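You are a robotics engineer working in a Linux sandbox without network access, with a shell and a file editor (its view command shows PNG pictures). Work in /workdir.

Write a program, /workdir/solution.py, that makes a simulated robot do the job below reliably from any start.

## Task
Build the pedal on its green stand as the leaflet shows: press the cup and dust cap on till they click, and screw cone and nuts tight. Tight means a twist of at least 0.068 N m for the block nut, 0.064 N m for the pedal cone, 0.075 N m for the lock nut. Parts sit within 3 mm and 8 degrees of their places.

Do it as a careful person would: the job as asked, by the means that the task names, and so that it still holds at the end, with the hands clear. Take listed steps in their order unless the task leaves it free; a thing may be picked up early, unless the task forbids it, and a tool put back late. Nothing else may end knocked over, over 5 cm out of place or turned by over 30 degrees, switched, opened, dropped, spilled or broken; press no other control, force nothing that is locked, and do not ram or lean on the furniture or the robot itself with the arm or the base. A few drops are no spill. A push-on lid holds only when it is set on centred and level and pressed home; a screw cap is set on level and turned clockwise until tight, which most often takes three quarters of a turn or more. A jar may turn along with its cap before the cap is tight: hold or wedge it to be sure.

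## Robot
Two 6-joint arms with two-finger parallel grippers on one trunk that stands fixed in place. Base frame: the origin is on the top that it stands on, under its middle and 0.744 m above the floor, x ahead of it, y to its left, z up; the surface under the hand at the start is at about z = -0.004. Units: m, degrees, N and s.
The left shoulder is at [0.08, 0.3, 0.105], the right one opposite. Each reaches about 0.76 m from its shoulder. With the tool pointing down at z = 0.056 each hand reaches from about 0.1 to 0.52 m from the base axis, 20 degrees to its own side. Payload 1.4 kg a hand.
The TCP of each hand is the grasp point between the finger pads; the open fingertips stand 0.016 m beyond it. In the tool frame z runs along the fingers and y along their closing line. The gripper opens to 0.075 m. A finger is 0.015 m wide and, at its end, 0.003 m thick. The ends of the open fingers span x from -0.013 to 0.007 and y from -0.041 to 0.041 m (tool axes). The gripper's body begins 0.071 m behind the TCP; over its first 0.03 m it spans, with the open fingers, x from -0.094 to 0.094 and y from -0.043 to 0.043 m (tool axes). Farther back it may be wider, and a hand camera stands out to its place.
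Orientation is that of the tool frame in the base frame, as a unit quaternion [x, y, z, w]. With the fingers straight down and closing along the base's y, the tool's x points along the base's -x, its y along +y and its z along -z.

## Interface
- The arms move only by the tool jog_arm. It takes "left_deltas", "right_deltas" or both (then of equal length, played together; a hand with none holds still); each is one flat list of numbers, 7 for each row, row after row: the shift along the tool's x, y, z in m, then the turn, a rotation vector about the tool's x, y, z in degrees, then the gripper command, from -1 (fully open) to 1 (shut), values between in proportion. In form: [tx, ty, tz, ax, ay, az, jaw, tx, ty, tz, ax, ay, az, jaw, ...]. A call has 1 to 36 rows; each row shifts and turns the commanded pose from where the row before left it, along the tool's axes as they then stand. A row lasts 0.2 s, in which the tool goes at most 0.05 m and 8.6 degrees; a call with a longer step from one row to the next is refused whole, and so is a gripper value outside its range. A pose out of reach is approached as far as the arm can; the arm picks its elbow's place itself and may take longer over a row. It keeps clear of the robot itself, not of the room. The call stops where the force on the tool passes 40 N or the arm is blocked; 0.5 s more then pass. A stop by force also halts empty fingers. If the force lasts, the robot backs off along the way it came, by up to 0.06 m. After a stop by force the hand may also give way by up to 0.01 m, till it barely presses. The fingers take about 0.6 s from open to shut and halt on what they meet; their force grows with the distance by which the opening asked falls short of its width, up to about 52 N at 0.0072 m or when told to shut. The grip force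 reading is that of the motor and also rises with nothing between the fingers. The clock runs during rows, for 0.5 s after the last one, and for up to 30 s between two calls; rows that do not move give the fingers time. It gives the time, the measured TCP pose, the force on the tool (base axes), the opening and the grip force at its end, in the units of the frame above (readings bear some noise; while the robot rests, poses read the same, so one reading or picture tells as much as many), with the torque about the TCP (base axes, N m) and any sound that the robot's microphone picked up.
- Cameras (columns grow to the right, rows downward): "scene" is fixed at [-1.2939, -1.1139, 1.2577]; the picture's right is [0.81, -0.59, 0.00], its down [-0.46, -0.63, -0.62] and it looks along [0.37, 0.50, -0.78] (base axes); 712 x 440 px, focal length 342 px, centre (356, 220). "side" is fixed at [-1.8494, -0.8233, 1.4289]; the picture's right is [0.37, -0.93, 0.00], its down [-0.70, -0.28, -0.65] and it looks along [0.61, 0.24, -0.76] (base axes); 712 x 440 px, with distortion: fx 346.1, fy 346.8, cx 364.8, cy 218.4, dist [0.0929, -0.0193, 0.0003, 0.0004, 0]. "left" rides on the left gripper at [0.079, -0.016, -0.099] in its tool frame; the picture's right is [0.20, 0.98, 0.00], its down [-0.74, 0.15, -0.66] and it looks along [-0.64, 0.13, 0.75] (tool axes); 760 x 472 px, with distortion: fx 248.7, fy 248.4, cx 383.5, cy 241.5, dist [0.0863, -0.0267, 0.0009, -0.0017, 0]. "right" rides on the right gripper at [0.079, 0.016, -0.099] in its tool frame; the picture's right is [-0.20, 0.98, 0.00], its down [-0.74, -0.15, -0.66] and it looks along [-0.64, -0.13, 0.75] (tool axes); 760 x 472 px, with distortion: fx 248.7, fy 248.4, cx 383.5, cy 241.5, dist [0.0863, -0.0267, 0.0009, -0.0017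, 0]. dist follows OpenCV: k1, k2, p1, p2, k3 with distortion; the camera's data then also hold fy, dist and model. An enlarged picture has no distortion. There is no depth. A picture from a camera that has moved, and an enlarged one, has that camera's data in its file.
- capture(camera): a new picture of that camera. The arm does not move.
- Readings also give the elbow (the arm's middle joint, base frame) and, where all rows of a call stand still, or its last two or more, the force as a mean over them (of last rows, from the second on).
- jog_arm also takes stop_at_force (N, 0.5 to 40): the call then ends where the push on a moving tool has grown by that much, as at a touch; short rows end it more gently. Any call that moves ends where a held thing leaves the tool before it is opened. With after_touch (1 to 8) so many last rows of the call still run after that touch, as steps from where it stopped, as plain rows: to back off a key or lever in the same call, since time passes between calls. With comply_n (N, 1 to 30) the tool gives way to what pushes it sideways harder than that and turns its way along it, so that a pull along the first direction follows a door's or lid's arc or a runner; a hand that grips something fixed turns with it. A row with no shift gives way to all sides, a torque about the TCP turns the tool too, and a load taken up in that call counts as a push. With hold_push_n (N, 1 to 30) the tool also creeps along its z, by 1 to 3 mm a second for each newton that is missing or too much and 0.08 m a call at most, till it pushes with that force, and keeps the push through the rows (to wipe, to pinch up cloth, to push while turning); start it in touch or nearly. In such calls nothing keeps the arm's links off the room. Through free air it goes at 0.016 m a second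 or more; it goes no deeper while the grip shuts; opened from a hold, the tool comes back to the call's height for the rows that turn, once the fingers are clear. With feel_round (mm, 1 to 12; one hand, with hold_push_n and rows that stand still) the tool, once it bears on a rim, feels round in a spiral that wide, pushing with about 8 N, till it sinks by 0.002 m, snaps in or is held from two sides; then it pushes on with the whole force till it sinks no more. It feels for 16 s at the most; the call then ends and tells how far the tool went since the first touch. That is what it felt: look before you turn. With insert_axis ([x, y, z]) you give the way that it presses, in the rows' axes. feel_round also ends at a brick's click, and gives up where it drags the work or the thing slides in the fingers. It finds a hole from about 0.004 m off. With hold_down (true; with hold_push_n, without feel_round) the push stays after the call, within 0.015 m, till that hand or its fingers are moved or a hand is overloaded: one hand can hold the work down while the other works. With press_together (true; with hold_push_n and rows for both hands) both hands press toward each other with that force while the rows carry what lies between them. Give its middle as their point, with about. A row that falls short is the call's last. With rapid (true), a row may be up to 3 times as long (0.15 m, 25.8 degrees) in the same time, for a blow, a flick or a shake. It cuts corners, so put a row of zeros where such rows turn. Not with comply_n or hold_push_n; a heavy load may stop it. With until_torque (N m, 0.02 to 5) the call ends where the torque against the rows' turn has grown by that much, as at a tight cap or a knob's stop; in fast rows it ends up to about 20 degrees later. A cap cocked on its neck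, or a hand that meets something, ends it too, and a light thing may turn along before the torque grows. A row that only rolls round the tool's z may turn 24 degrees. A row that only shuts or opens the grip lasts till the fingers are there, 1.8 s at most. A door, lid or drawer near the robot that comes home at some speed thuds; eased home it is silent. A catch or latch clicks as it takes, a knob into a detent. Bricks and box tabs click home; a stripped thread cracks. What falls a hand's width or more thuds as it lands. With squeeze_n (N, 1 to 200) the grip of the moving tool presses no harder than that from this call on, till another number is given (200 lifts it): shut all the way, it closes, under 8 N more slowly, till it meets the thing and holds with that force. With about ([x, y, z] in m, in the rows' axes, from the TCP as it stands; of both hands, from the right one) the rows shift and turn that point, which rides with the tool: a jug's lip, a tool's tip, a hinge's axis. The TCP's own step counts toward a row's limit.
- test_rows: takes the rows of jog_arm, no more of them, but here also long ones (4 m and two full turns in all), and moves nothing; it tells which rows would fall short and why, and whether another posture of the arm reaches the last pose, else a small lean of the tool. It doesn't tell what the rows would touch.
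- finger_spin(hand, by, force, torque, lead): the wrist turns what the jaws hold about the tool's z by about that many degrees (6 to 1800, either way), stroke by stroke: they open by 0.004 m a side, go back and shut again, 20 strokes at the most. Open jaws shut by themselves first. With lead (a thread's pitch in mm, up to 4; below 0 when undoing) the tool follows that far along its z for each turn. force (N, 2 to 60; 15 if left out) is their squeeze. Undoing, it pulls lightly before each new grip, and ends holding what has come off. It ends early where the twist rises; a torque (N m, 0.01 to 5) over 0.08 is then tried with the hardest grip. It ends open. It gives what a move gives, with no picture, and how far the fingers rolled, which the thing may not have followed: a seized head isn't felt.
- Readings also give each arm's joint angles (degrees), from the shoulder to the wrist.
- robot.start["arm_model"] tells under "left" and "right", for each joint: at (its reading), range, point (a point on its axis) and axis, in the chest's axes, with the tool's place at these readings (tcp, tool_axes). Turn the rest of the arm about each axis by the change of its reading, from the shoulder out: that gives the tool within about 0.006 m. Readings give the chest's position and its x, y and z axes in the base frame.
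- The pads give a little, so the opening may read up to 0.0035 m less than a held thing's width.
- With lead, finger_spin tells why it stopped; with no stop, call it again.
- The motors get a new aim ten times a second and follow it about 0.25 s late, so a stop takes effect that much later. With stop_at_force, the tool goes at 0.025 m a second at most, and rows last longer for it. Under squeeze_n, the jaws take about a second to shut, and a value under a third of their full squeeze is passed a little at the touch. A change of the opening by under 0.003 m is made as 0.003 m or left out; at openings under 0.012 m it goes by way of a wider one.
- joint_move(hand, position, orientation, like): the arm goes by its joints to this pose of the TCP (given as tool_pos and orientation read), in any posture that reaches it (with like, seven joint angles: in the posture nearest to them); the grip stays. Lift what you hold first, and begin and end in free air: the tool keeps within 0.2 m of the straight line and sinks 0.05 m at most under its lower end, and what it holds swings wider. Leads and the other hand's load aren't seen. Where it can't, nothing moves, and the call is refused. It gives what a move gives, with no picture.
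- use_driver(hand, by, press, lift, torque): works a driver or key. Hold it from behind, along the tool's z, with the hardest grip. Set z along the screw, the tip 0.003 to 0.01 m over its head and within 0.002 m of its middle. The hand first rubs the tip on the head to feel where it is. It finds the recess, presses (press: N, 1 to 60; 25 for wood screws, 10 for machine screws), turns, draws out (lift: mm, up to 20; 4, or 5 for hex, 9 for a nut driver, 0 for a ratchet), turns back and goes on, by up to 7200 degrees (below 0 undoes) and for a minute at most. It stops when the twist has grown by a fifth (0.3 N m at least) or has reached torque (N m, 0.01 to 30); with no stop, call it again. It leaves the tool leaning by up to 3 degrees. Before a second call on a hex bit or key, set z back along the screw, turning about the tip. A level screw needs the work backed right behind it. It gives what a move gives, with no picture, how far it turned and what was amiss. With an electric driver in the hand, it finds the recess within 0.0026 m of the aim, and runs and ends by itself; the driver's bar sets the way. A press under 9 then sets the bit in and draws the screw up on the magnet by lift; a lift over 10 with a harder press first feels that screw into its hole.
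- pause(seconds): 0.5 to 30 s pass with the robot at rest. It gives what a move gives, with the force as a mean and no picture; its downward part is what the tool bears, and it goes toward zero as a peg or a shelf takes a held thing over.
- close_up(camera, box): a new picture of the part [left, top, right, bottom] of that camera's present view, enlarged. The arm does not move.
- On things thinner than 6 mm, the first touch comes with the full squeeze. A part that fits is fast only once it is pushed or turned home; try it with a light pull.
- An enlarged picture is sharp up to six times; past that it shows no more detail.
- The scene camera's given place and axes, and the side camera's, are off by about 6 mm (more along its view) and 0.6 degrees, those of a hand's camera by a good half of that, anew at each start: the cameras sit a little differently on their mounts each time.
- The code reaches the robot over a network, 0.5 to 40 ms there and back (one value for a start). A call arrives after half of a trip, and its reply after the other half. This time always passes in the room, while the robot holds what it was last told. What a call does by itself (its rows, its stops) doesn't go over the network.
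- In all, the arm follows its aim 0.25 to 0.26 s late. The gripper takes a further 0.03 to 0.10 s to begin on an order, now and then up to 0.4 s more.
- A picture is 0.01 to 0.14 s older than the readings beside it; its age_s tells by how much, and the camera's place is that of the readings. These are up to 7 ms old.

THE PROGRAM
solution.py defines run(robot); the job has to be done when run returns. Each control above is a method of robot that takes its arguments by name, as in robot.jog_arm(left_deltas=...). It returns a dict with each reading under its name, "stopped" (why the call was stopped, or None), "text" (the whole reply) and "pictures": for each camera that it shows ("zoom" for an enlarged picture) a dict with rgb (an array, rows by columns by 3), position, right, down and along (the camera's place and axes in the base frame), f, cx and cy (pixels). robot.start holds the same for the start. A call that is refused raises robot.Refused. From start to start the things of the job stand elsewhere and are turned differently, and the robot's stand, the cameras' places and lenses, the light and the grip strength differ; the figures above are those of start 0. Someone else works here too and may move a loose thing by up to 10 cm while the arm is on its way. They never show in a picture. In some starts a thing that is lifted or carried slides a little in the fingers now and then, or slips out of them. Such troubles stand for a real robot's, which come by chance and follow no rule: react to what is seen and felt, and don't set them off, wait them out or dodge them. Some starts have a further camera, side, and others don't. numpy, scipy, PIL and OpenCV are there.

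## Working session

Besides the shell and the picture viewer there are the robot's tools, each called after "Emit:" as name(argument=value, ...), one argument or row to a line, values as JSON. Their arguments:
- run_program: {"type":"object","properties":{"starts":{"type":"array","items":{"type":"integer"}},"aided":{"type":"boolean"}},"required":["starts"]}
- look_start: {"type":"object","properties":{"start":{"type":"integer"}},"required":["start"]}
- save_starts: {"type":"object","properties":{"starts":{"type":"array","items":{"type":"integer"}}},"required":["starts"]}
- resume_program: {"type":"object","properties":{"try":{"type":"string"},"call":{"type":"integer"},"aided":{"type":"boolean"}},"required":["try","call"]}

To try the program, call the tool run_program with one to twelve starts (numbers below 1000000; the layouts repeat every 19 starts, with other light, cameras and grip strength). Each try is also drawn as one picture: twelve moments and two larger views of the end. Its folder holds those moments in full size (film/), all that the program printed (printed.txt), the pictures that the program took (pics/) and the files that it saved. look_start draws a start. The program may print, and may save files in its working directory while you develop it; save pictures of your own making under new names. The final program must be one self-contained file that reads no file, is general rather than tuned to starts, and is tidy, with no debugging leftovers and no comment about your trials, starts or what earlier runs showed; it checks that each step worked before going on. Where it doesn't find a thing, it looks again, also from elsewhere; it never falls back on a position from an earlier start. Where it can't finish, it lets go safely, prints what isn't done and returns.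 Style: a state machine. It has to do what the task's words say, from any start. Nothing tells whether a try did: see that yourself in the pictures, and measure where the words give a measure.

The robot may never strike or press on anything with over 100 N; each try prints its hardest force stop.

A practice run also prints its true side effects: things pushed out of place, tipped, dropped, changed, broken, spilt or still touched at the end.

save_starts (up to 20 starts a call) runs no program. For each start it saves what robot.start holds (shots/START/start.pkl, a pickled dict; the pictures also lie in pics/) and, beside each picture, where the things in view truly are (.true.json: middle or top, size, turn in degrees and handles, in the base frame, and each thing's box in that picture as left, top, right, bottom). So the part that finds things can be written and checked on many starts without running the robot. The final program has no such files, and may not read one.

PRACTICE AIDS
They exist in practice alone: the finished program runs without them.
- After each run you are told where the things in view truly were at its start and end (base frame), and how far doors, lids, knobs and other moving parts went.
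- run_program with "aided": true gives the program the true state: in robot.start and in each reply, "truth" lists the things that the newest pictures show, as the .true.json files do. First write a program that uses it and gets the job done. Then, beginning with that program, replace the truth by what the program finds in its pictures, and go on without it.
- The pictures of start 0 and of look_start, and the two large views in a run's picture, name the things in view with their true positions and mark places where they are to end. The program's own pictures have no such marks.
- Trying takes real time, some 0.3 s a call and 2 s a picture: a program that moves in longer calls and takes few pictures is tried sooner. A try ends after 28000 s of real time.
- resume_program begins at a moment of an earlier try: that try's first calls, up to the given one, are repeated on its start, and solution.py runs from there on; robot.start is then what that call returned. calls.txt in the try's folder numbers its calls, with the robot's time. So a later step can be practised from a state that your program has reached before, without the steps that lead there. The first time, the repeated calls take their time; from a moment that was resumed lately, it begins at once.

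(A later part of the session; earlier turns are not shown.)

```bash
cd /workdir && cat src/d_view.py src/e_kin.py
```

```text
from c_kit import *


# ---------------------------------------------------------------- pictures

class Camera:
    """A lens at a pose, with the bodies that stand in its way."""

    def __init__(self, picture, frame, blockers=()):
        self.frame = frame
        self.blockers = list(blockers)
        self.focal = np.array([picture["f"], picture.get("fy", picture["f"])], float)
        self.centre = np.array([picture["cx"], picture["cy"]], float) - 0.5
        self.dist = np.array(picture.get("dist", np.zeros(5)), float)
        self.size = np.array(picture["rgb"].shape[1::-1])

    @property
    def eye(self):
        return self.frame[:3, 3]

    def moved(self, frame):
        result = copy.copy(self)
        result.frame, result.blockers = frame @ self.frame, placed(self.blockers, frame)
        return result

    def project(self, points):
        local = apply(inverse(self.frame), np.atleast_2d(points))
        x, y = (local[:, :2] / np.maximum(local[:, 2:], 1e-3)).T
        k1, k2, p1, p2, _ = self.dist
        r2 = np.minimum(x * x + y * y, 3.2)
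        radial = 1 + k1 * r2 + k2 * r2 * r2
        bent = np.c_[x * radial + 2 * p1 * x * y + p2 * (r2 + 2 * x * x),
                     y * radial + 2 * p2 * x * y + p1 * (r2 + 2 * y * y)]
        return np.where((r2 < 3.2)[:, None], bent, np.c_[x, y]) * self.focal + self.centre

    def rays(self, pixels):
        seen = ((np.atleast_2d(pixels) - self.centre) / self.focal).reshape(-1, 1, 2)
        flat = cv2.undistortPoints(seen, np.eye(3), self.dist).reshape(-1, 2)
        return unit(np.c_[flat, np.ones(len(flat))]) @ self.frame[:3, :3].T

    def inside(self, pixels, border=3):
        return ((pixels > border) & (pixels < self.size - 1 - border)).all(axis=1)

    def sees(self, points, border=3):
        return self.inside(self.project(points), border) & ~hidden(points, self.eye, self.blockers, 0.4 * MM)


class View(Camera):
    """One picture and the camera that took it."""
    BINS = 12
    ranging = True  # whether a body's size in the picture may tell its distance

    def __init__(self, picture, frame, blockers=()):
        super().__init__(picture, frame, blockers)
        self.rgb = picture["rgb"]
        r, g, b = cv2.split(np.log(cv2.GaussianBlur(self.rgb.astype(np.float32), (0, 0), 0.9) + 25))
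        self.tone = cv2.merge([(r + g + b) / 3, 1.2 * (r - b), 1.2 * (g - (r + b) / 2)])
        self.slope_u = cv2.Sobel(self.tone, cv2.CV_32F, 1, 0, scale=1 / 8)
        self.slope_v = cv2.Sobel(self.tone, cv2.CV_32F, 0, 1, scale=1 / 8)
        strength = np.sqrt((self.slope_u[::4, ::4] ** 2 + self.slope_v[::4, ::4] ** 2).sum(axis=2))
        self.faint = max(0.012, 2.5 * float(np.percentile(strength, 40)))
        self._maps = {}

    def sample(self, image, pixels):
        return cv2.remap(image, pixels.astype(np.float32), None, cv2.INTER_LINEAR, borderMode=cv2.BORDER_REPLICATE)

    def trace(self, points, tangents):
        """Where edge points show, and the edges' normals there."""
        pixels = self.project(points)
        along = unit(self.project(points + 0.1 * MM * tangents) - pixels)
        return pixels, np.c_[-along[:, 1], along[:, 0]]

    def outline(self, bodies):
        points, tangents = visible_edges(bodies, self.eye, self.blockers)
        keep = self.inside(self.project(points))
        return points[keep], tangents[keep]

    def nearest_edges(self, pixels, normals, reach, stride):
        """For each point, how far along its normal the likeliest edge lies, and how clear it is (0 to 1)."""
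        steps = np.arange(-np.ceil(reach) - 1, np.ceil(reach) + 2)
        grid = pixels[:, None] + steps[None, :, None] * normals[:, None]
        aside = stride * normals[:, None, ::-1] * (1, -1)  # three samples along an edge even out a thread's teeth
        su, sv = (sum(self.sample(slope, grid + k * aside) for k in (-1, 0, 1)) / 3 for slope in (self.slope_u, self.slope_v))
        nu, nv = normals[:, 0, None, None], normals[:, 1, None, None]
        across = ((su * nu + sv * nv) ** 2).sum(axis=2)
        along = ((sv * nu - su * nv) ** 2).sum(axis=2)
        clear = (across / (across + 6 * along + self.faint ** 2))[:, 1:-1]
        height = np.sqrt(across)
        before, here, after = height[:, :-2], height[:, 1:-1], height[:, 2:]
        peak = (here >= before) & (here > after)
        offset = steps[1:-1] + np.where(peak, 0.5 * (before - after) / np.minimum(before - 2 * here + after, -1e-9), 0)
        best = np.argmax(peak * clear * here ** 0.3 * np.exp(-0.7 * (offset / reach) ** 2), axis=1)
        rows = np.arange(len(pixels))
        return offset[rows, best], (peak * clear)[rows, best]

    def edge_maps(self, cell):
        """For each edge direction, how clearly such an edge shows near each cell of the picture."""
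        if cell not in self._maps:
            uu, vv, uv = ((a * b).sum(axis=2) for a, b in ((self.slope_u, self.slope_u), (self.slope_v, self.slope_v),
                                                           (self.slope_u, self.slope_v)))
            maps = []
            for angle in np.arange(self.BINS) * np.pi / self.BINS:
                c, s = float(np.cos(angle)), float(np.sin(angle))
                across = c * c * uu + s * s * vv + 2 * c * s * uv
                clear = across / (across + 6 * (uu + vv - across) + 3 * self.faint ** 2)
                clear = cv2.dilate(cv2.blur(clear, (3, 3)), np.ones((cell + 1 | 1,) * 2, np.uint8))
                maps.append(cv2.GaussianBlur(clear, (0, 0), cell / 2)[::cell, ::cell])
            self._maps[cell] = np.array(maps)
        return self._maps[cell]

    def slide(self, bodies, reach, cell, count=1):
        """The best (score, shift in pixels) pairs for the bodies' outline slid over the picture."""
        points, tangents = self.outline(bodies)
        if len(points) < 10:
            return []
        keep = np.linspace(0, len(points) - 1, min(len(points), 220)).astype(int)
        pixels, normals = self.trace(points[keep], tangents[keep])
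        span = int(np.ceil(reach / cell))
        maps = np.pad(self.edge_maps(cell), ((0, 0), (span, span + 1), (span, span + 1)), constant_values=0.1)
        bins = np.round(np.arctan2(normals[:, 1], normals[:, 0]) * self.BINS / np.pi).astype(int) % self.BINS
        weights = np.bincount(bins // 2, minlength=self.BINS)[bins // 2] ** -0.5
        total = np.zeros((2 * span + 1,) * 2, np.float32)
        for (u, v), k, weight in zip(np.round(pixels / cell).astype(int), bins, weights / weights.sum()):
            total += np.float32(weight) * maps[k, v:v + 2 * span + 1, u:u + 2 * span + 1]
        squares = np.linspace(-1, 1, 2 * span + 1, dtype=np.float32) ** 2
        total -= 0.06 * (squares[:, None] + squares)
        rows, columns = np.nonzero(total >= cv2.dilate(total, np.ones((5, 5), np.uint8)))
        order = np.argsort(-total[rows, columns])[:count]
        return [(float(total[rows[i], columns[i]]), cell * np.array([columns[i] - span, rows[i] - span])) for i in order]


@dataclass(eq=False)
class Fit:
    """A pose found in pictures: score is the share of its count edge points that show, info what they tell of it."""
    frame: np.ndarray
    score: float = 0.0
    info: np.ndarray = None
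    count: int = 1
    expected: np.ndarray = None
    surprise: float = 0.0

    @property
    def merit(self):
        return self.score - self.surprise / min(self.count, 120)


def fit_edges(views, bodies, frame, covariance, expected=None, reaches=(8, 5, 3, 2)):
    """Moves the bodies' frame until their outline lies on the pictures' edges; covariance is that of expected."""
    expected = frame if expected is None else expected
    prior = np.linalg.inv(covariance + 1e-14 * np.eye(6))
    info, hits = None, []
    for reach in reaches:
        back = inverse(frame)
        outlines = [(view, *view.outline(placed(bodies, frame))) for view in views]
        outlines = [(view, p, t) for view, p, t in outlines if len(p) >= 6]
        if not outlines:
            return Fit(frame)
        per_mm = np.mean([view.focal[0] * MM / norm(p.mean(axis=0) - view.eye) for view, p, _ in outlines])
        outlines = [(view, apply(back, p), t @ frame[:3, :3]) for view, p, t in outlines]
        noise = np.hypot(0.5, 0.09 * per_mm)
        reach = max(reach, 3 * noise)
        for _ in range(2):
            rows, offsets, clears = [], [], []
            for view, own_points, own_tangents in outlines:
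                points = apply(frame, own_points)
                pixels, normals = view.trace(points, own_tangents @ frame[:3, :3].T)
                offset, clear = view.nearest_edges(pixels, normals, reach, 0.3 * per_mm)
                pull = np.stack([((view.project(points + 1e-5 * axis) - pixels) * normals).sum(axis=1) * 1e5
                                 for axis in np.eye(3)], axis=1)
                if not view.ranging:
                    sight = unit(points.mean(axis=0) - view.eye)
                    pull -= np.outer(pull @ sight, sight)
                rows.append(np.c_[pull, np.cross(points - frame[:3, 3], pull)])
                offsets.append(offset)
                clears.append(clear)
            rows, offset, clear = np.vstack(rows), np.concatenate(offsets), np.concatenate(clears)
            drift, step = difference(frame, expected), np.zeros(6)
            trust = min(0.5, 35 / len(offset)) / noise ** 2
            for width in (reach, 0.7 * reach, 0.5 * reach):
                weight = trust * clear ** 2 / (1 + ((offset - rows @ step) / width) ** 2) ** 2
                info = rows.T @ (rows * weight[:, None])
                step = np.linalg.solve(info + prior, rows.T @ (weight * offset) - prior @ drift)
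            hits = clear * np.exp(-0.5 * ((offset - rows @ step) / (1 + noise)) ** 2)
            frame = nudged(frame, step)
    drift = difference(frame, expected)
    return Fit(frame, float(np.mean(hits)), info, len(hits), expected, float(drift @ prior @ drift))


def swung(view, frame, anchor, shift):
    """The frame turned about the camera so that the point anchor shows shift pixels farther on."""
    before, after = unit(anchor - view.eye), view.rays(view.project(anchor) + shift)[0]
    axis = np.cross(before, after)
    return turned(frame, unit(axis) * np.arcsin(min(1.0, norm(axis))), view.eye)
from d_view import *


# ---------------------------------------------------------------- kinematics

def sweep(change):
    """About how far any part of an arm goes at most when its joints turn by change."""
    return float(np.abs(change) @ (0.45, 0.45, 0.35, 0.22, 0.17, 0.14))


class Linkage:
    """One arm's joints as the robot's model gives them. Angles in radians."""
    JOINTS = [0, 1, 3, 4, 5, 6]
    BALANCE = np.array([1, 1, 1, 0.25, 0.25, 0.25])

    def __init__(self, start, side):
        model = start["arm_model"][side]
        chest = pose(start["chest position"], Rotation.from_matrix(np.transpose(start["chest axes"])).as_matrix())
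        self.rest = np.array(model["at"])[self.JOINTS] * DEG
        self.limits = np.array(model["range"])[self.JOINTS] * DEG
        self.points = apply(chest, np.array(model["point"])[self.JOINTS])
        self.axes = unit(np.array(model["axis"])[self.JOINTS]) @ chest[:3, :3].T
        self.tool = chest @ pose(model["tcp"], Rotation.from_matrix(np.transpose(model["tool_axes"])).as_matrix())

    def chain(self, angles):
        """The tool's pose, a point on each joint's axis, and how each link has turned from its rest."""
        turns, points, shift = [np.eye(3)], np.empty((6, 3)), np.zeros(3)
        for i in range(6):
            points[i] = turns[i] @ self.points[i] + shift
            turns.append(turns[i] @ rotation(self.axes[i] * (angles[i] - self.rest[i])))
            shift = points[i] - turns[-1] @ self.points[i]
        return pose(shift, turns[-1]) @ self.tool, points, np.array(turns)

    def forward(self, angles):
        return self.chain(angles)[0]

    def jacobian(self, angles):
        tool, points, turns = self.chain(angles)
        axes = np.einsum("ijk,ik->ij", turns[:6], self.axes)
        return tool, np.vstack([np.cross(axes, tool[:3, 3] - points).T, axes.T])

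    def solve(self, goal, seed):
        """Joint angles near seed for a tool pose, whatever the joints' limits; None if the arm is too short."""
        angles = np.array(seed, float)
        for _ in range(25):
            tool, jacobian = self.jacobian(angles)
            error, jacobian = difference(goal, tool) * self.BALANCE, jacobian * self.BALANCE[:, None]
            if norm(error) < 1e-5:
                return angles
            step = np.linalg.solve(jacobian.T @ jacobian + 1e-5 * np.eye(6), jacobian.T @ error)
            angles += step * min(1.0, 0.5 / np.abs(step).max())
        return None

    def margin(self, angles):
        if angles is None:
            return -np.pi
        return float(min((angles - self.limits[:, 0]).min(), (self.limits[:, 1] - angles).min()))

    def read(self, reply, side):
        """The motors' angles, from the joint readings and the finer reading of the tool's pose together."""
        angles = np.array(reply[side + "_joint angles"])[self.JOINTS] * DEG
        told = pose(reply[side + "_tool_pos"], Rotation.from_quat(reply[side + "_orientation"]).as_matrix())
        tool, jacobian = self.jacobian(angles)
        weight = np.repeat([1 / (0.1 * MM), 1 / (0.06 * DEG)], 3)
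        jacobian = jacobian * weight[:, None]
        return angles + np.linalg.solve(jacobian.T @ jacobian + np.eye(6) / (0.06 * DEG) ** 2,
                                        jacobian.T @ (weight * difference(told, tool)))

    def bent(self, flaws, frame=HERE):
        """A copy that stands at frame and is nudged by one row of flaws at each joint and at the tool."""
        result = copy.deepcopy(self)
        for i, pivot in enumerate([*self.points, self.tool[:3, 3]]):
            frame = frame @ nudged(pose(pivot), flaws[i]) @ pose(-pivot)
            if i < 6:
                result.points[i], result.axes[i] = apply(frame, pivot), frame[:3, :3] @ self.axes[i]
        result.tool = frame @ self.tool
        return result

    def likely_flaws(self):
        """The covariance of the flaws of a light arm."""
        blocks = [spread(20 * MM, np.array([1.5, 1.5, 4]) * DEG)]
        for link, axis in zip(np.diff(self.points, axis=0), self.axes[1:]):
            blocks.append(spread(0.5 * MM, 0.6 * DEG) + block_diag(np.outer(link, link) * 0.02 ** 2,
                                                                   np.outer(axis, axis) * (2.2 * DEG) ** 2))
        return block_diag(*blocks, spread(3 * MM, 0.5 * DEG))

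    def calibrated(self, sightings):
        """The bent copy that best explains the sightings: (motor angles, true tool pose, its covariance)."""
        prior, flaws = np.linalg.inv(self.likely_flaws()), np.zeros((7, 6))
        for _ in range(5):
            linkage, normal, pull = self.bent(flaws), prior.copy(), -prior @ flaws.ravel()
            for angles, seen, covariance in sightings:
                tool, points, turns = linkage.chain(angles)
                rows = np.hstack([lever(tool[:3, 3] - pivot) @ np.kron(np.eye(2), turn)
                                  for pivot, turn in zip([*points, tool[:3, 3]], turns)])
                weighted = np.linalg.solve(covariance, rows).T
                normal += weighted @ rows
                pull += weighted @ difference(seen, tool)
            flaws = flaws + np.linalg.solve(normal, pull).reshape(7, 6)
        return self.bent(flaws)
```

```bash
cd /workdir && cat src/f_arm.py src/g_find.py
```

```text
from e_kin import *


# ---------------------------------------------------------------- one arm

class Setback(Exception):
    """A step that did not work out and may be tried again."""


class Arm:
    """Moves one arm to true poses, in spite of its friction and of the flaws in its readings."""
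    WIDEST = 75 * MM
    HIGH = np.array([0, -20, 80, 85, 90, 0]) * DEG
    PARKED = np.array([18, -20, 80, 85, 90, 0]) * DEG
    STEP_SCATTER = np.array([0.12, 0.25, 0.25, 0.15, 0.15, 0.15]) * DEG
    SLACK = spread(0.7 * MM, 0.12 * DEG)
    STIFFNESS = np.array([80, 80, 80, 10, 10, 10])
    LIMIT_MARGIN = 2 * DEG

    def __init__(self, robot, side):
        self.robot, self.side = robot, side
        self.outward = 1 if side == "left" else -1
        self.told = self.drawn = self.real = Linkage(robot.start, side)
        self.sightings = []
        self.slack = np.zeros(6)
        self.travelled = 0.0
        self.lag = np.outer([-1, 1], [0.35, 0.6, 0.8, 0.9, 0.65, 0.65]) * DEG
        self.opening = self.WIDEST
        self.part = self.twin = self.way_out = None
        self.sounds = []
        self._take(robot.start)
        self.aim, self.adrift = self.angles, True
        self.lens = robot.start["pictures"][side]
        self.told_eye = apply(inverse(self.hand), self.lens["position"])
        axes = Rotation.from_matrix(np.transpose([self.lens[k] for k in ("right", "down", "along")])).as_matrix()
        self.mount = pose(np.array([79, -16 * self.outward, -99]) * MM, self.hand[:3, :3].T @ axes)
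        self.links = [Shape(50).lathe([(radius, -radius), (radius, norm(link) / MM + radius)])
                      for radius, link in zip(LINK_RADII, np.diff(self.told.points[1:5], axis=0))]

    def _take(self, reply):
        self.reply = reply
        self.angles = self.told.read(reply, self.side)
        self.width = reply[self.side + "_gripper_width"]
        self.sounds += [str(reply["heard"])] if reply.get("heard") else []

    # where it is

    @property
    def hand(self):
        return nudged(self.real.forward(self.angles), self.slack)

    @property
    def foot(self):
        return self.real.points[0]

    def reach(self, hand, seed=None):
        """The motor angles for a true pose of the hand, or None."""
        if seed is None:
            seed = np.array([0, 20, 85, 45, 90, 0]) * DEG
            wrist = apply(hand, np.array([-44, 0, -166]) * MM)
            seed[0] = wrap(heading(self.real.forward(seed)[:3, 3] - self.foot) - heading(wrist - self.foot))
            seed[5] = -heading(self.real.forward(seed)[:3, :3].T @ hand[:3, 0])
        angles = self.real.solve(nudged(hand, -self.slack), seed)
        return angles if self.real.margin(angles) > self.LIMIT_MARGIN else None

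    def hand_bodies(self, hand, width):
        fingers = [(shape, hand @ pose(EY * side * width / 2)) for side, shape in FINGERS.items()]
        return [*fingers, (PALM, hand), (CAMERA_CASE, hand @ self.mount)]

    def load(self, hand):
        return [(self.part.shape, hand @ self.part.frame)] if self.part else []

    def link_bodies(self, angles):
        points = self.real.chain(angles)[1]
        return [(shape, pose(a, upright(b - a))) for shape, a, b in zip(self.links, points[1:], points[2:])]

    def bodies(self):
        return self.hand_bodies(self.hand, self.width) + self.load(self.hand) + self.link_bodies(self.angles)

    def learn(self, angles, camera, information):
        """Takes in where the camera truly is at these motor angles; information is that of its pose."""
        to_hand = lever((camera @ inverse(self.mount))[:3, 3] - camera[:3, 3])
        covariance = to_hand @ np.linalg.inv(information + np.eye(6)) @ to_hand.T + self.SLACK
        self.sightings.append((angles, camera, covariance))
        self.recalibrate()

    def recalibrate(self):
        self.real = self.drawn.calibrated([(angles, camera @ inverse(self.mount), covariance)
                                           for angles, camera, covariance in self.sightings])
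        self.slack = np.zeros(6)

    # moving

    def command(self, aims, openings=None, **options):
        """Sends the motors through aims, a row or more for each. Tells why the call stopped early, if it did."""
        rows, most = [], np.array([48 * MM, 8.3 * DEG]) * (3 if options.get("rapid") else 1)
        for aim, opening in zip(aims, [self.opening] * len(aims) if openings is None else openings):
            aim = np.clip(aim, self.told.limits[:, 0] + 0.5 * DEG, self.told.limits[:, 1] - 0.5 * DEG)
            for count in itertools.count(1):
                frames = [self.told.forward(angles) for angles in np.linspace(self.aim, aim, count + 1)]
                steps = np.array([difference(inverse(a) @ b, HERE) for a, b in zip(frames, frames[1:])])
                if (np.linalg.norm(steps.reshape(-1, 2, 3), axis=2) < most).all():
                    break
            jaw = np.clip(1 - 2 * opening / self.WIDEST, -1, 1)
            rows += [[*step[:3], *step[3:] / DEG, jaw] for step in steps]
            self.travelled += sweep(aim - self.aim) + 0.1 * MM
            self.aim, self.opening = aim, opening
        for first in range(0, len(rows), 36):
            deltas = {self.side + "_deltas": np.ravel(rows[first:first + 36]).tolist()}
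            self._take(self.robot.jog_arm(**deltas, **options))
            if self.reply["stopped"]:
                self.twin._take(self.reply)
                for arm in (self, self.twin):
                    arm.aim, arm.adrift = arm.angles, True
                return self.reply["stopped"]
        return None

    def leading(self, path):
        """Aims that lead each joint along path by the lag that its friction causes, and each joint's last way."""
        aims, way = [], np.zeros(6)
        for before, angles in zip([self.angles, *path], path):
            way = np.clip(way + (angles - before) / (0.04 * DEG), -1, 1)
            aims.append(angles + (self.lag[0] * (1 - way) + self.lag[1] * (1 + way)) / 2)
        return aims, way

    def drive(self, path, free=True):
        """Goes through the motor angles of path; in free air it learns the joints' lag from where it ends."""
        aims, way = self.leading(path)
        brisk = sweep(path[-1] - [self.angles, *path][-2]) > 15 * MM
        stopped = self.command(aims + aims[-1:] * (3 if brisk and free else 1))
        if stopped:
            raise Setback(f"the {self.side} arm was stopped: {stopped}")
        lag = self.aim - self.angles
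        for joint in np.nonzero(free & (np.abs(way) == 1) & (np.abs(lag) < 2.2 * DEG))[0]:
            row = int(way[joint] > 0)
            self.lag[row, joint] += np.clip(0.2 * (lag[joint] - self.lag[row, joint]), -0.07 * DEG, 0.07 * DEG)

    def line(self, start, end, seed, pace):
        """Motor angles that take the hand straight from start to end by pace a row, or None."""
        twist, path = difference(end, start), []
        count = int(max(norm(twist[:3]), 0.15 * norm(twist[3:])) / pace) + 1
        for k in range(1, count + 1):
            path.append(self.reach(nudged(start, twist * k / count), path[-1] if path else seed))
            if path[-1] is None:
                return None
        return path

    def glide(self, hand, pace=10 * MM, free=True):
        path = self.line(self.hand, hand, self.angles, pace)
        if path is None:
            raise Setback(f"the {self.side} arm cannot reach")
        self.drive(path, free)

    def nudge(self, hand, point, weights, free=True):
        """One small move toward a pose, by those joints that spoil least with their scatter at the point."""
        carry = weights @ lever(point - self.hand[:3, 3])
        error, effects = carry @ difference(hand, self.hand), carry @ self.real.jacobian(self.angles)[1]
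        choices = []
        for used in itertools.product((0, 1), repeat=6):
            columns = effects * used
            step = np.linalg.solve(columns.T @ columns + 1e-5 * np.eye(6), columns.T @ error)
            if any(used):
                choices.append((norm(columns @ step - error) ** 2 + norm(columns * self.STEP_SCATTER) ** 2, step))
        self.drive([self.angles + min(choices, key=lambda choice: choice[0])[1]], free)

    def miss(self, hand, point, weights):
        return norm(weights @ lever(point - self.hand[:3, 3]) @ difference(hand, self.hand))

    def settle(self, hand, point, weights, tolerance, tries=6):
        for _ in range(tries):
            if self.miss(hand, point, weights) < tolerance:
                break
            self.nudge(hand, point, weights)

    def rest(self):
        self._take(self.robot.pause(seconds=0.5))

    def let_go(self, opening):
        """Eases the joints, so that the hand does not spring aside, and opens the fingers."""
        eased = self.leading([self.angles])[0][0]
        self.command([eased] * 3, [self.opening, opening, opening])

    def back_out(self):
        """Leaves a tight place along the straight way by which the hand came in."""
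        if self.way_out:
            way, end = self.way_out
            lengths = np.arange((end - self.hand[:3, 3]) @ way, 0, -4 * MM)
            path = next(filter(None, (self.line(self.hand, shifted(self.hand, length * way), self.angles, 8 * MM)
                                      for length in lengths)), None)
            if path:
                self.drive(path, free=False)
            self.way_out = None

    def take_bearings(self):
        """In free air, makes the robot's commanded pose agree with the aim that is kept here."""
        frame = self.told.forward(self.aim)
        self._take(self.robot.joint_move(hand=self.side, position=frame[:3, 3].tolist(),
                                         orientation=Rotation.from_matrix(frame[:3, :3]).as_quat().tolist(),
                                         like=np.insert(self.aim / DEG, 2, 0).tolist()))
        self.adrift = False

    def set_opening(self, opening, **options):
        if opening != self.opening or options:
            self.command([self.aim] * 2, [opening] * 2, **options)

    def holds(self, width):
        return -4 * MM < self.width - width < 0.16 * width + 0.5 * MM

    # seeing

    def camera(self, hand=None, blockers=()):
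        hand = self.hand if hand is None else hand
        return Camera(self.lens, hand @ self.mount, [*self.hand_bodies(hand, self.width)[:3], *blockers])

    def faces(self, points):
        camera = self.camera()
        return camera.inside(camera.project(points)).any() and norm(points.mean(axis=0) - camera.eye) < 0.33

    def _picture(self, points, border):
        if points is None:
            return self.robot.capture(camera=self.side)["pictures"][self.side]
        camera = self.camera()
        pixels = np.clip(camera.project(points), 0, camera.size)
        low, high = pixels.min(axis=0), pixels.max(axis=0)
        size = camera.size * np.clip(((high - low + 2 * border) / camera.size).max(), 1 / 6, 0.7)
        corner = np.clip((low + high - size) / 2, 0, camera.size - size)
        return self.robot.close_up(camera=self.side, box=[int(v) for v in (*corner, *(corner + size))])["pictures"]["zoom"]

    def look(self, points=None, blockers=(), border=12):
        """A picture with the arm at rest, enlarged around the points if any are given."""
        for _ in range(3):
            picture = self._picture(points, border)
            if norm(apply(self.told.forward(self.angles), self.told_eye) - picture["position"]) < 0.6 * MM:
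                break
            trace("   crept", (apply(self.told.forward(self.angles), self.told_eye) - picture["position"]) / MM)  # DEV
            self.rest()
        camera = self.camera(blockers=blockers)
        return View(picture, camera.frame, camera.blockers)
from f_arm import *


# ---------------------------------------------------------------- finding things in pictures

def on_level(view, pixels, height):
    """Where the rays through the pixels come down to a height; far away for those that do not."""
    rays = view.rays(pixels)
    return view.eye + rays * (height - view.eye[2]) / np.minimum(rays[:, 2:], -0.01)


def camera_doubt(view, frame, shift, turn):
    """The covariance that a doubt about the camera's pose gives to a frame in its view."""
    carry = lever(frame[:3, 3] - view.eye)
    return carry @ spread(shift, turn) @ carry.T


def best_fit(view, bodies, guesses, reach, doubt, tries=3, middle=None):
    """Slides each guessed frame over the picture by up to reach pixels, and fits the likeliest places."""
    middle = bodies[0][0].middle if middle is None else middle
    pixels = max(shape.radius for shape, _ in bodies) * view.focal[0] / norm(apply(guesses[0], middle) - view.eye)
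    cell = int(np.clip(round(pixels / 35), 2, 4))
    places = [(score, guess, swung(view, guess, apply(guess, middle), shift)) for guess in guesses
              for score, shift in view.slide(placed(bodies, guess), reach, cell, tries)]
    places.sort(key=lambda place: -place[0])
    fits = [fit_edges([view], bodies, frame, doubt(guess), guess, (2.5 * cell, 2 * cell, 4, 3, 2))
            for _, guess, frame in places[:tries]]
    best = max(fits, key=lambda fit: fit.merit, default=Fit(guesses[0]))
    if best.score == 0:
        return best
    loosened = fit_edges([view], bodies, best.frame, doubt(best.expected), best.expected, (7 * cell, 4 * cell, 2 * cell, 4, 2))
    return max(best, loosened, key=lambda fit: fit.merit)


def find_stand(view):
    """The best fit of the stand to the greenest patches of a picture whose camera is placed in the base frame."""
    green = cv2.medianBlur(view.tone[..., 2] - 0.3 * view.tone[..., 1], 5)
    usual, most = np.percentile(green, [80, 99.9])
    best = Fit(HERE)
    for share in (0.5, 0.7, 0.3):
        mask = (green > usual + share * (most - usual)).astype(np.uint8)
        mask = cv2.morphologyEx(mask, cv2.MORPH_CLOSE, np.ones((7, 7), np.uint8))
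        _, _, stats, centres = cv2.connectedComponentsWithStats(mask)
        for area, centre in zip(stats[1:, cv2.CC_STAT_AREA], centres[1:]):
            spot = on_level(view, centre, 25 * MM)[0]
            distance = norm(spot - view.eye)
            if norm(spot) < 0.7 and 0.0015 < area * (distance / view.focal[0]) ** 2 < 0.06 and best.score < 0.55:
                guesses = [pose(view.eye + scale * (spot - view.eye) - 20 * MM * EZ, rotation(EZ * yaw * DEG))
                           for scale in (0.86, 0.93, 1, 1.07, 1.15) for yaw in range(0, 180, 12)]
                fit = best_fit(view, [(STAND, HERE)], guesses, 24, lambda f: camera_doubt(view, f, 40 * MM, 8 * DEG), 8)
                if fit.score > best.score and view.sees(apply(fit.frame, STAND.points)).mean() > 0.6:
                    best = fit
    return best


def find_leaflet(views):
    """The best fit of the leaflet's bright sheet on either long side of the board."""
    low, high = LEAFLET_SHEET * MM
    share = np.linspace(-0.9, 0.9, 8)
    across, up = np.r_[share, share, [-1] * 8, [1] * 8], np.r_[[-1] * 8, [1] * 8, share, share]
    rims = [np.c_[across * 0.21 * scale, (low + high + np.outer(up * scale, high - low)) / 2] for scale in (0.94, 1.06)]
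    depths = np.arange(0.17, 0.35, 0.008)
    spots = np.array(list(itertools.product(np.arange(-0.3, 0.3, 0.008), [*depths, *-depths], [TABLE_LEVEL])))
    guesses = []
    for side, yaw in itertools.product((-1, 1), np.arange(-24, 25, 3) * DEG):
        axes, places = rotation(EZ * (yaw + (side < 0) * np.pi)), spots[spots[:, 1] * side > 0]
        contrast = np.zeros(len(places))
        for view in views:
            inner, outer = (view.project((places[:, None] + rim @ axes.T).reshape(-1, 3)) for rim in rims)
            shown = (view.inside(inner) & view.inside(outer)).reshape(len(places), -1)
            inner, outer = (view.sample(view.tone[..., 0], p.reshape(len(places), -1, 2)) for p in (inner, outer))
            contrast += (np.clip(inner - outer, -0.4, 0.4) * shown).sum(axis=1)
        guesses.append((contrast.max(), pose(places[contrast.argmax()], axes)))
    frame = max(guesses, key=lambda guess: guess[0])[1]
    return fit_edges(views, [(LEAFLET, HERE)], frame, spread(np.array([15, 15, 2]) * MM, np.array([0.3, 0.3, 4]) * DEG))


def find_mount(arm):
    """Where the camera sits on the hand, from its pictures of the fingers at several openings."""
    normal, pull, count = np.linalg.inv(spread(4 * MM, 0.05 * DEG)), np.zeros(6), 0
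    for opening in np.array([16, 30, 48, 75]) * MM:
        arm.set_opening(opening)
        hand, fingers = arm.hand, arm.hand_bodies(HERE, arm.width)[:2]
        view = arm.look(np.vstack([apply(hand @ own, shape.points) for shape, own in fingers]), border=8)
        view.frame, view.blockers = arm.mount, []
        guesses = [pose(along * MM * arm.mount[:3, 2]) for along in (-6, -3, 0, 3, 6)]
        guesses = [pose(guess[:3, 3] + swung(view, HERE, np.zeros(3), shift)[:3, 3]) for guess in guesses
                   for _, shift in view.slide(placed(fingers, guess), 0.08 * view.focal[0], 3)]
        fit = max((fit_edges([view], fingers, guess, spread(20 * MM, 0.05 * DEG), HERE, (12, 8, 5, 3, 2))
                   for guess in guesses), key=lambda fit: fit.score)
        trace("  mount", opening, round(fit.score, 2), (fit.frame[:3, 3] / MM).round(2))  # DEV
        if fit.score > 0.45:
            normal, pull, count = normal + fit.info, pull + fit.info @ difference(fit.frame, HERE), count + 1
    return inverse(nudged(HERE, np.linalg.solve(normal, pull))) @ arm.mount if count > 1 else None
```

```bash
cd /workdir && cat src/h_cell.py src/i_gauge.py
```

```text
from g_find import *


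# ---------------------------------------------------------------- the workplace

class Cell:
    """Both arms and all that they must keep clear of. Poses are in the board's frame, whose origin is under the stand."""
    BERTH = 20 * MM
    STAND_POINTS = np.array([(0, 0, 165), (55, 40, 19), (55, -40, 19), (-55, 40, 19), (-55, -40, 19)]) * MM
    POSTURE_RANGE = (-25, -30, 40, 10, 45, -100), (100, 60, 140, 85, 135, 100)

    def __init__(self, robot):
        self.arms = [Arm(robot, "left"), Arm(robot, "right")]
        self.arms[0].twin, self.arms[1].twin = self.arms[::-1]
        self.board = HERE
        self.furniture = []
        self.parts = [Part(step.kind) for step in STEPS]
        self.random = np.random.default_rng(0)
        self.postures = self.random.uniform(*self.POSTURE_RANGE, (12000, 6)) * DEG
        self.setbacks = 0
        self._hands = {}

    @property
    def floor(self):
        return [(TABLE, self.board), (BOARD, self.board)]

    def peg(self, step):
        return self.board @ pose(np.array(step.peg) * MM)

    def small_things(self, without=()):
        """The stand, the parts that no hand holds, and the bare pegs."""
        lying = [part for part in self.parts if part.frame is not None and part.holder is None]
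        pegs = [pose(self.peg(step)[:3, 3] * (1, 1, 0)) for step in STEPS]
        return [(STAND, HERE), *((part.shape, part.frame) for part in lying if part not in without),
                *((PEG, peg) for peg in pegs if all(norm(part.frame[:2, 3] - peg[:2, 3]) > 12 * MM for part in lying))]

    def things(self, without=()):
        return self.floor + self.furniture + self.small_things(without)

    def heard(self, *words):
        return any(word in sound for arm in self.arms for sound in arm.sounds for word in words)

    def hush(self):
        for arm in self.arms:
            arm.sounds.clear()

    def hands(self, arm):
        """The hand's pose in each of the sample postures."""
        if arm not in self._hands:
            self._hands[arm] = np.array([arm.real.forward(angles) for angles in self.postures])
        return self._hands[arm]

    def room(self, arm, angles, enough, also=()):
        """The room, up to enough, that an arm has to the known things, and over the height of any loose thing."""
        frame, links = arm.real.forward(angles), arm.link_bodies(angles)
        hand = arm.hand_bodies(frame, arm.width) + arm.load(frame)
        obstacles = [*self.things(), *arm.twin.bodies(), *also]
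        return np.array([clearance(hand, [*obstacles, links[0]], 2 * clearance(links, obstacles, enough / 2)),
                         clearance(hand, [(CLUTTER, HERE)], enough)])

    def passable(self, arm, route):
        ends = [(angles, self.room(arm, angles, self.BERTH)) for angles in (route[0], route[-1])]
        for start, end in zip(route, route[1:]):
            between = np.linspace(start, end, int(sweep(end - start) / (15 * MM)) + 2)[1:]
            for angles in self.random.permutation(between):
                needed = np.min([room - 2 * MM + 0.06 * sweep(angles - at) for at, room in ends], axis=0)
                if (self.room(arm, angles, self.BERTH) < np.minimum(needed, self.BERTH)).any():
                    return False
        return True

    def routes(self, arm, goal):
        """Ways through joint space from where the arm is to goal: the shorter ones first, or after a setback the higher."""
        def raised(angles, share):
            return angles + share * np.r_[0, (arm.HIGH - angles)[1:]]

        shares = [(0, 0), (0.25, 0), (0, 0.25), (0.25, 0.25), (0.6, 0.25), (0.25, 0.6), (0.6, 0.6), (1, 1)]
        for first, second in shares[::-1] if self.setbacks % 2 else shares:
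            yield [arm.angles, raised(arm.angles, first), raised(goal, second), goal]
        for _ in range(150):
            stops = [raised(end, self.random.random()) + self.random.normal(0, 10 * DEG, 6) for end in (arm.angles, goal)]
            if all(arm.real.margin(angles) > arm.LIMIT_MARGIN for angles in stops):
                yield [arm.angles, *stops, goal]

    def go_to_any(self, arm, goals):
        """Takes the arm to the first of a few goals to which there is a free way, and tells whether there was one."""
        for goal in itertools.islice(goals, 6):
            for route in self.routes(arm, goal):
                if self.passable(arm, route):
                    if arm.adrift:
                        arm.take_bearings()
                    arm.slack = np.zeros(6)
                    arm.drive([angles for start, end in zip(route, route[1:])
                               for angles in np.linspace(start, end, int(sweep(end - start) / (45 * MM)) + 2)[1:]])
                    return True
        return False

    def travel(self, arm, goal):
        if not self.go_to_any(arm, [goal]):
            raise Setback(f"the {arm.side} arm has no free way")

    def enter(self, descent):
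        """Takes an arm to the start of a descent, and notes that as its way out."""
        arm = descent.arm
        self.travel(arm, descent.above)
        arm.way_out = descent.way, arm.hand[:3, 3]

    def viewpoints(self, arm, points, cost, blockers, berth=1.5 * BERTH, also=()):
        """Free postures from which the arm's camera sees the points, by the cost of the camera's offset from them."""
        cameras = self.hands(arm) @ arm.mount
        offsets = cameras[:, :3, 3] - np.mean(points, axis=0)
        x, y, z = np.einsum("ijk,ij->ki", cameras[:, :3, :3], -offsets)
        ahead = np.nonzero((np.abs(x) < 0.75 * z) & (y > -0.7 * z) & (y < 0.1 * z))[0]
        for angles in self.postures[ahead[np.argsort(cost(offsets[ahead], self.postures[ahead]))]]:
            if arm.camera(arm.real.forward(angles), blockers).sees(points, 15).all() \
                    and self.room(arm, angles, berth, also).min() >= berth:
                yield angles

    def look(self, arm, points=None, without=(), **options):
        """A picture in which all but the shapes and parts in without count as standing in the way."""
        blockers = [body for body in self.things(without) + arm.twin.bodies() if body[0] not in without]
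        return arm.look(points, blockers, **options)

    # getting to know the place

    def raise_arms(self):
        self._hands.clear()
        for arm in self.arms:
            arm.real = arm.told
            if arm.command([np.r_[np.clip(arm.angles[0], 0, arm.PARKED[0]), arm.HIGH[1:]]]):
                raise Setback(f"the {arm.side} arm cannot rise")
            arm.take_bearings()

    def glances(self, arm):
        """Pictures from high up, turning farther toward the middle each time."""
        for swing, roll in ((15, -45), (40, 0), (45, -40), (70, 0), (10, 0)):
            whim = self.random.uniform(-3, 3, 6) * (2, 1, 1, 0, 2, 3) * min(self.setbacks, 2)
            arm.drive([arm.HIGH + (whim + (swing, 0, 0, 0, 0, roll)) * DEG])
            yield arm.look()

    def find_board(self):
        """Sets the board's frame, with y toward the leaflet, and places both arms in it."""
        half_turn, board = pose(axes=rotation(EZ * np.pi)), None
        for arm in self.arms:
            seen = []
            for view in self.glances(arm):
                fit = find_stand(view)
                if fit.score > 0.48:
                    stand = fit_edges([view], [(STAND, HERE), (BOARD, HERE)], fit.frame, spread(20 * MM, 6 * DEG)).frame
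                    board = levelled(stand) if board is None else board
                    stand = stand if stand[:3, 0] @ board[:3, 0] > 0 else stand @ half_turn
                    seen.append((arm.angles, view.moved(inverse(stand))))
                if len(seen) == 2:
                    break
            if not seen:
                raise Setback(f"the {arm.side} camera does not find the stand")
            if arm is self.arms[0]:
                leaflet = find_leaflet([view for _, view in seen])
                if leaflet.score < 0.4:
                    raise Setback("the leaflet is not found")
                turn = HERE if leaflet.frame[1, 3] > 0 else half_turn
                board, seen = board @ turn, [(angles, view.moved(turn)) for angles, view in seen]
                self.furniture = [(LEAFLET, turn @ leaflet.frame), (WALL, HERE), (POLE, inverse(board))]
            arm.drawn, arm.sightings = arm.told.bent(np.zeros((7, 6)), inverse(board)), []
            for angles, view in seen:
                arm.learn(angles, view.frame, np.linalg.inv(spread(3 * MM, 0.4 * DEG)))
            arm.drive([arm.PARKED])

    def sight_stand(self, arm, reach):
        """A picture of the stand, which may show up to the angle reach off its place, and the stand's fit in it."""
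        built = [part for part in self.parts if part.step and part.kind in (BLOCK, PLATE)]
        view = self.look(arm, STAND.corners, [STAND, BOARD, TABLE, *built], border=reach * arm.lens["f"])
        guesses = [turned(HERE, unit(STAND.middle - view.eye) * roll, STAND.middle) for roll in np.linspace(-reach, reach, 5)]
        bodies = [(STAND, HERE), *((part.shape, part.frame) for part in built)]
        fit = best_fit(view, bodies, guesses, reach * view.focal[0], lambda f: spread(50 * MM, 20 * DEG))
        trace("  sight", view.n, arm.side, round(fit.score, 2), (difference(inverse(fit.frame) @ arm.hand, arm.hand) / np.repeat([MM, DEG], 3)).round(1))  # DEV
        return view, fit

    def follow_stand(self):
        """Looks whether the stand has moved on the board, and takes the frame of all poses along with it."""
        def cost(offsets, postures):
            known = np.min([np.linalg.norm(postures - angles, axis=1) for angles, _, _ in arm.sightings], axis=0)
            return 8 * np.abs(np.linalg.norm(offsets, axis=1) - 0.25) + known + 0.35 * np.linalg.norm(postures - arm.angles, axis=1)

        arm = min(self.arms, key=lambda arm: (arm.part is not None, norm(arm.hand[:2, 3])))
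        self.park(arm.twin)
        for _ in range(2):
            if not self.go_to_any(arm, self.viewpoints(arm, self.STAND_POINTS, cost, self.furniture + arm.twin.bodies())):
                return
            near = self.sight_stand(arm, 5 * DEG)[1]
            fit = near if near.score > 0.4 else find_stand(arm.look())
            moved = pose(apply(fit.frame, 0.1 * EZ) * (1, 1, 0), rotation(EZ * wrap(heading(fit.frame[:3, 0]), np.pi)))
            trace("  stand moved", fit.score, difference(moved, HERE) / np.repeat([MM, DEG], 3))  # DEV
            if fit.score > 0.4 and norm(difference(moved, HERE) / np.repeat([2.5 * MM, 0.7 * DEG], 3)) > 1:
                self.move_frame(inverse(moved))
            if fit is near:
                return

    def move_frame(self, change):
        self.board, self.furniture = change @ self.board, placed(self.furniture, change)
        for part in self.parts:
            if part.frame is not None and not (part.step or part.holder):
                part.frame = change @ part.frame
        for arm in self.arms:
            arm.drawn = arm.drawn.bent(np.zeros((7, 6)), change)
            arm.sightings = [(angles, change @ camera, covariance) for angles, camera, covariance in arm.sightings]
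            arm.recalibrate()
        self._hands.clear()

    def calibrate(self, arm):
        """Views the stand from postures that differ as much as they can."""
        def cost(offsets, postures):
            novelty = np.min([np.linalg.norm(postures - angles, axis=1) for angles, _, _ in arm.sightings], axis=0)
            away = np.linalg.norm(postures - arm.angles, axis=1)
            return 8 * np.abs(np.linalg.norm(offsets, axis=1) - distance) - np.minimum(novelty, 1.2) + 0.35 * away

        for distance in np.r_[0.36, 0.33, 0.3, [0.25] * 8]:
            berth = self.BERTH * np.interp(len(arm.sightings), (2, 6), (3.5, 1.5))
            blockers = self.furniture + arm.twin.bodies()
            if self.go_to_any(arm, self.viewpoints(arm, self.STAND_POINTS, cost, blockers, berth)):
                view, fit = self.sight_stand(arm, np.interp(len(arm.sightings), (2, 6), (7, 3)) * DEG)
                if fit.score > 0.48:
                    arm.learn(arm.angles, inverse(fit.frame) @ view.frame, lever(-view.eye).T @ fit.info @ lever(-view.eye))
        mount = find_mount(arm)
        if len(arm.sightings) < 9 or mount is None:
            raise Setback(f"the {arm.side} arm's camera has not seen enough")
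        arm.mount = mount
        arm.recalibrate()
        del self._hands[arm]

    def park(self, arm):
        if sweep(arm.angles - arm.PARKED) > 50 * MM:
            self.travel(arm, arm.PARKED)
from h_cell import *


# ---------------------------------------------------------------- measuring

def slip(part, size):
    """The doubt about a held part that may have slid and turned between the pads."""
    carry, turn = lever(part.frame[:3, 3] - PAD), np.array([6, 9, 6] if part.kind.swivels else [1.2, 2, 1.2])
    return carry @ spread(size * np.array([1, 0.3, 1]) * MM, np.minimum(size * turn, 12) * DEG) @ carry.T


class Gauge:
    """A Kalman filter over the slack of both arms and the pose of one part, fed with close pictures."""
    SLACK = spread(1.5 * MM, 0.35 * DEG)
    PLAY = 0.09 * DEG
    JITTER = spread(0.06 * MM, 0.02 * DEG)
    LEAST_SCORE = 0.36
    PIVOTS = (0, -10, 10, -20, 20, -32, 32, -45, 45)
    TIPS = np.array([(0, 0, 165), (-26, 0, 148), (26, 0, 148), (-26, 0, 122), (26, 0, 122)]) * MM

    def __init__(self, cell):
        self.cell = cell
        self.covariance = block_diag(self.SLACK, self.SLACK, self.SLACK)
        self.marks = {arm: -np.inf for arm in cell.arms}
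        self.part = self.doubt = None

    def _slot(self, arm):
        return slice(0, 6) if arm is self.cell.arms[0] else slice(6, 12)

    def _carried(self, arm, frame):
        """How the state moves a frame that rides with an arm's hand."""
        rows = np.zeros((6, 18))
        if arm:
            rows[:, self._slot(arm)] = lever(frame[:3, 3] - arm.hand[:3, 3])
        return rows

    def _catch_up(self, part):
        """Allows for the arms' moves since the last picture, and for a new part or a new doubt about it."""
        if part and (part is not self.part or part.doubt is not self.doubt):
            self.covariance = block_diag(self.covariance[:12, :12], part.doubt)
        self.part = part
        for arm in self.cell.arms:
            slot, kept = self._slot(arm), np.exp((self.marks[arm] - arm.travelled) / (250 * MM))
            play = arm.real.jacobian(arm.angles)[1] * self.PLAY * (kept < 1)
            self.covariance[slot] *= kept
            self.covariance[:, slot] *= kept
            self.covariance[slot, slot] += (1 - kept ** 2) * self.SLACK + play @ play.T + self.JITTER
            self.marks[arm] = arm.travelled

    def _fit(self, arm, view, bodies, guesses, rows, anchor):
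        """Fits bodies at one of the guessed frames, which the state moves as rows tell."""
        view.frame = arm.hand @ arm.mount
        doubt = rows @ self.covariance @ rows.T + self.JITTER / 10
        carry = lever(guesses[0][:3, :3] @ anchor)[:3]
        reach = 3 * np.sqrt(np.linalg.eigvalsh(carry @ doubt @ carry.T)[-1]) / norm(apply(guesses[0], anchor) - view.eye)
        fit = best_fit(view, bodies, guesses, min(6 + reach * view.focal[0], 150), lambda _: doubt, 3, anchor)
        self.told = "%.2f/%d %s" % (fit.score, fit.count, "" if fit.info is None else (carry @ difference(fit.frame, fit.expected) / MM).round(1))  # DEV
        return fit if fit.count >= 25 else Fit(fit.frame)

    def _absorb(self, fit, rows):
        doubt = rows @ self.covariance @ rows.T + self.JITTER / 10
        gain = self.covariance @ rows.T @ np.linalg.inv(doubt)
        change = gain @ difference(fit.frame, fit.expected)
        self.covariance = self.covariance - gain @ (doubt - np.linalg.inv(np.linalg.inv(doubt) + fit.info)) @ gain.T
        for arm in self.cell.arms:
            arm.slack = arm.slack + change[self._slot(arm)]
        self.part.frame = nudged(self.part.frame, change[12:])
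        self.part.doubt = self.doubt = self.covariance[12:, 12:].copy()

    def _blockers(self, without):
        hands = [body for arm in self.cell.arms for body in arm.hand_bodies(arm.hand, arm.width)[:3]]
        return hands + [(part.shape, part.place) for part in self.cell.parts if part.frame is not None and part not in without]

    def _see_pedal(self, arm, view):
        built = [part for part in self.cell.parts if part.step and part.kind in (PLATE, CUP) and part is not self.part]
        bodies, rows = [(STAND, HERE), *((part.shape, part.frame) for part in built)], -self._carried(arm, HERE)
        view.blockers, view.ranging = self._blockers(built), bool(built) or abs(unit(view.eye[:2])[1]) > 0.5
        fit = self._fit(arm, view, bodies, [HERE], rows, self.TIPS.mean(axis=0))
        trace("   pedal", view.n, arm.side, self.told)  # DEV
        if fit.score > 0.35:
            self._absorb(fit, rows)
        elif fit.count > 100:
            self.loosen(arm, 0.7)

    def _see_part(self, arm, view, variations):
        part = self.part
        view.blockers = [(STAND, HERE), *self._blockers([part])]
        rows = self._carried(part.holder, part.place) - self._carried(arm, part.place)
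        rows[:, 12:] = np.kron(np.eye(2), part.holder.hand[:3, :3] if part.holder else np.eye(3))
        fit = self._fit(arm, view, [(part.shape, HERE)], [part.place @ each for each in variations], rows, part.shape.middle)
        trace("   part ", view.n, arm.side, self.told)  # DEV
        if arm is part.holder and fit.score < max(self.LEAST_SCORE, 0.75 * part.clarity):
            kept, self.covariance = self.covariance, self.covariance + block_diag(np.zeros((12, 12)), slip(part, 4))
            pivoted = [turned(part.place, arm.hand[:3, 1] * turn * DEG, apply(arm.hand, PAD)) for turn in self.PIVOTS]
            slid = self._fit(arm, view, [(part.shape, HERE)], pivoted, rows, part.shape.middle)
            trace("   slid?", view.n, arm.side, self.told)  # DEV
            if slid.merit > fit.merit + 0.08:
                fit = slid
            else:
                self.covariance = kept
        if fit.score < self.LEAST_SCORE:
            return False
        part.frame = part.frame @ inverse(part.place) @ fit.expected
        part.clarity = fit.score if arm is part.holder else part.clarity
        self._absorb(fit, rows)
        return True

    def loosen(self, arm, size):
        """Adds to the doubt about where an arm is."""
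        self._catch_up(self.part)
        self.covariance[self._slot(arm), self._slot(arm)] += size ** 2 * self.SLACK

    def inspect(self, arm, part, variations=(HERE,)):
        """Improves a part's pose with one arm's camera, and tells whether the part shows there."""
        self._catch_up(part)
        corners, slot = apply(part.place, part.shape.corners), self._slot(arm).start
        doubt = part.doubt[0, 0] + self.covariance[slot, slot] * (arm is not part.holder)
        view = arm.look(corners, border=arm.lens["f"] * (4 * MM + 3 * np.sqrt(doubt)) / norm(corners.mean(axis=0) - arm.camera().eye))
        view.ranging = part.shape.radius > 15 * MM or arm is not part.holder
        return self._see_part(arm, view, variations)

    def measure(self, part, arms, variations=(HERE,)):
        """Improves the pose of a part on or over the pedal, and tells with which arms' cameras it shows."""
        self._catch_up(part)
        corners = apply(part.place, part.shape.corners[(part.shape.corners[:, 2] < 30 * MM) | bool(part.step)])
        arms = [arm for arm in arms if arm.faces(corners)]
        views = {arm: arm.look(np.vstack([corners, self.TIPS]), border=15) for arm in arms}
        seen = []
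        for arm in sorted(arms, key=lambda arm: arm is not part.holder):
            if arm is not part.holder:
                self._see_pedal(arm, views[arm])
            views[arm].ranging = part.shape.radius > 15 * MM
            if self._see_part(arm, views[arm], variations):
                seen.append(arm)
        if part.holder in views:
            self._see_pedal(part.holder, views[part.holder])
        trace("  at", part.place[:3, 3] / MM, "lean", part.place[:2, 2] / DEG, "yaw", round(heading(part.place[:3, 0]) / DEG, 1), "in hand", part.frame[:3, 3] / MM, part.frame[:3, 2].round(3))  # DEV
        return seen

    def teach(self, arm):
        """Lets an arm's linkage take over what is known of its slack."""
        hand, carry, slot = arm.hand, lever(arm.camera().eye - arm.hand[:3, 3]), self._slot(arm)
        arm.learn(arm.angles, hand @ arm.mount, np.linalg.inv(carry @ self.covariance[slot, slot] @ carry.T))
        arm.slack = difference(hand, arm.real.forward(arm.angles))
```

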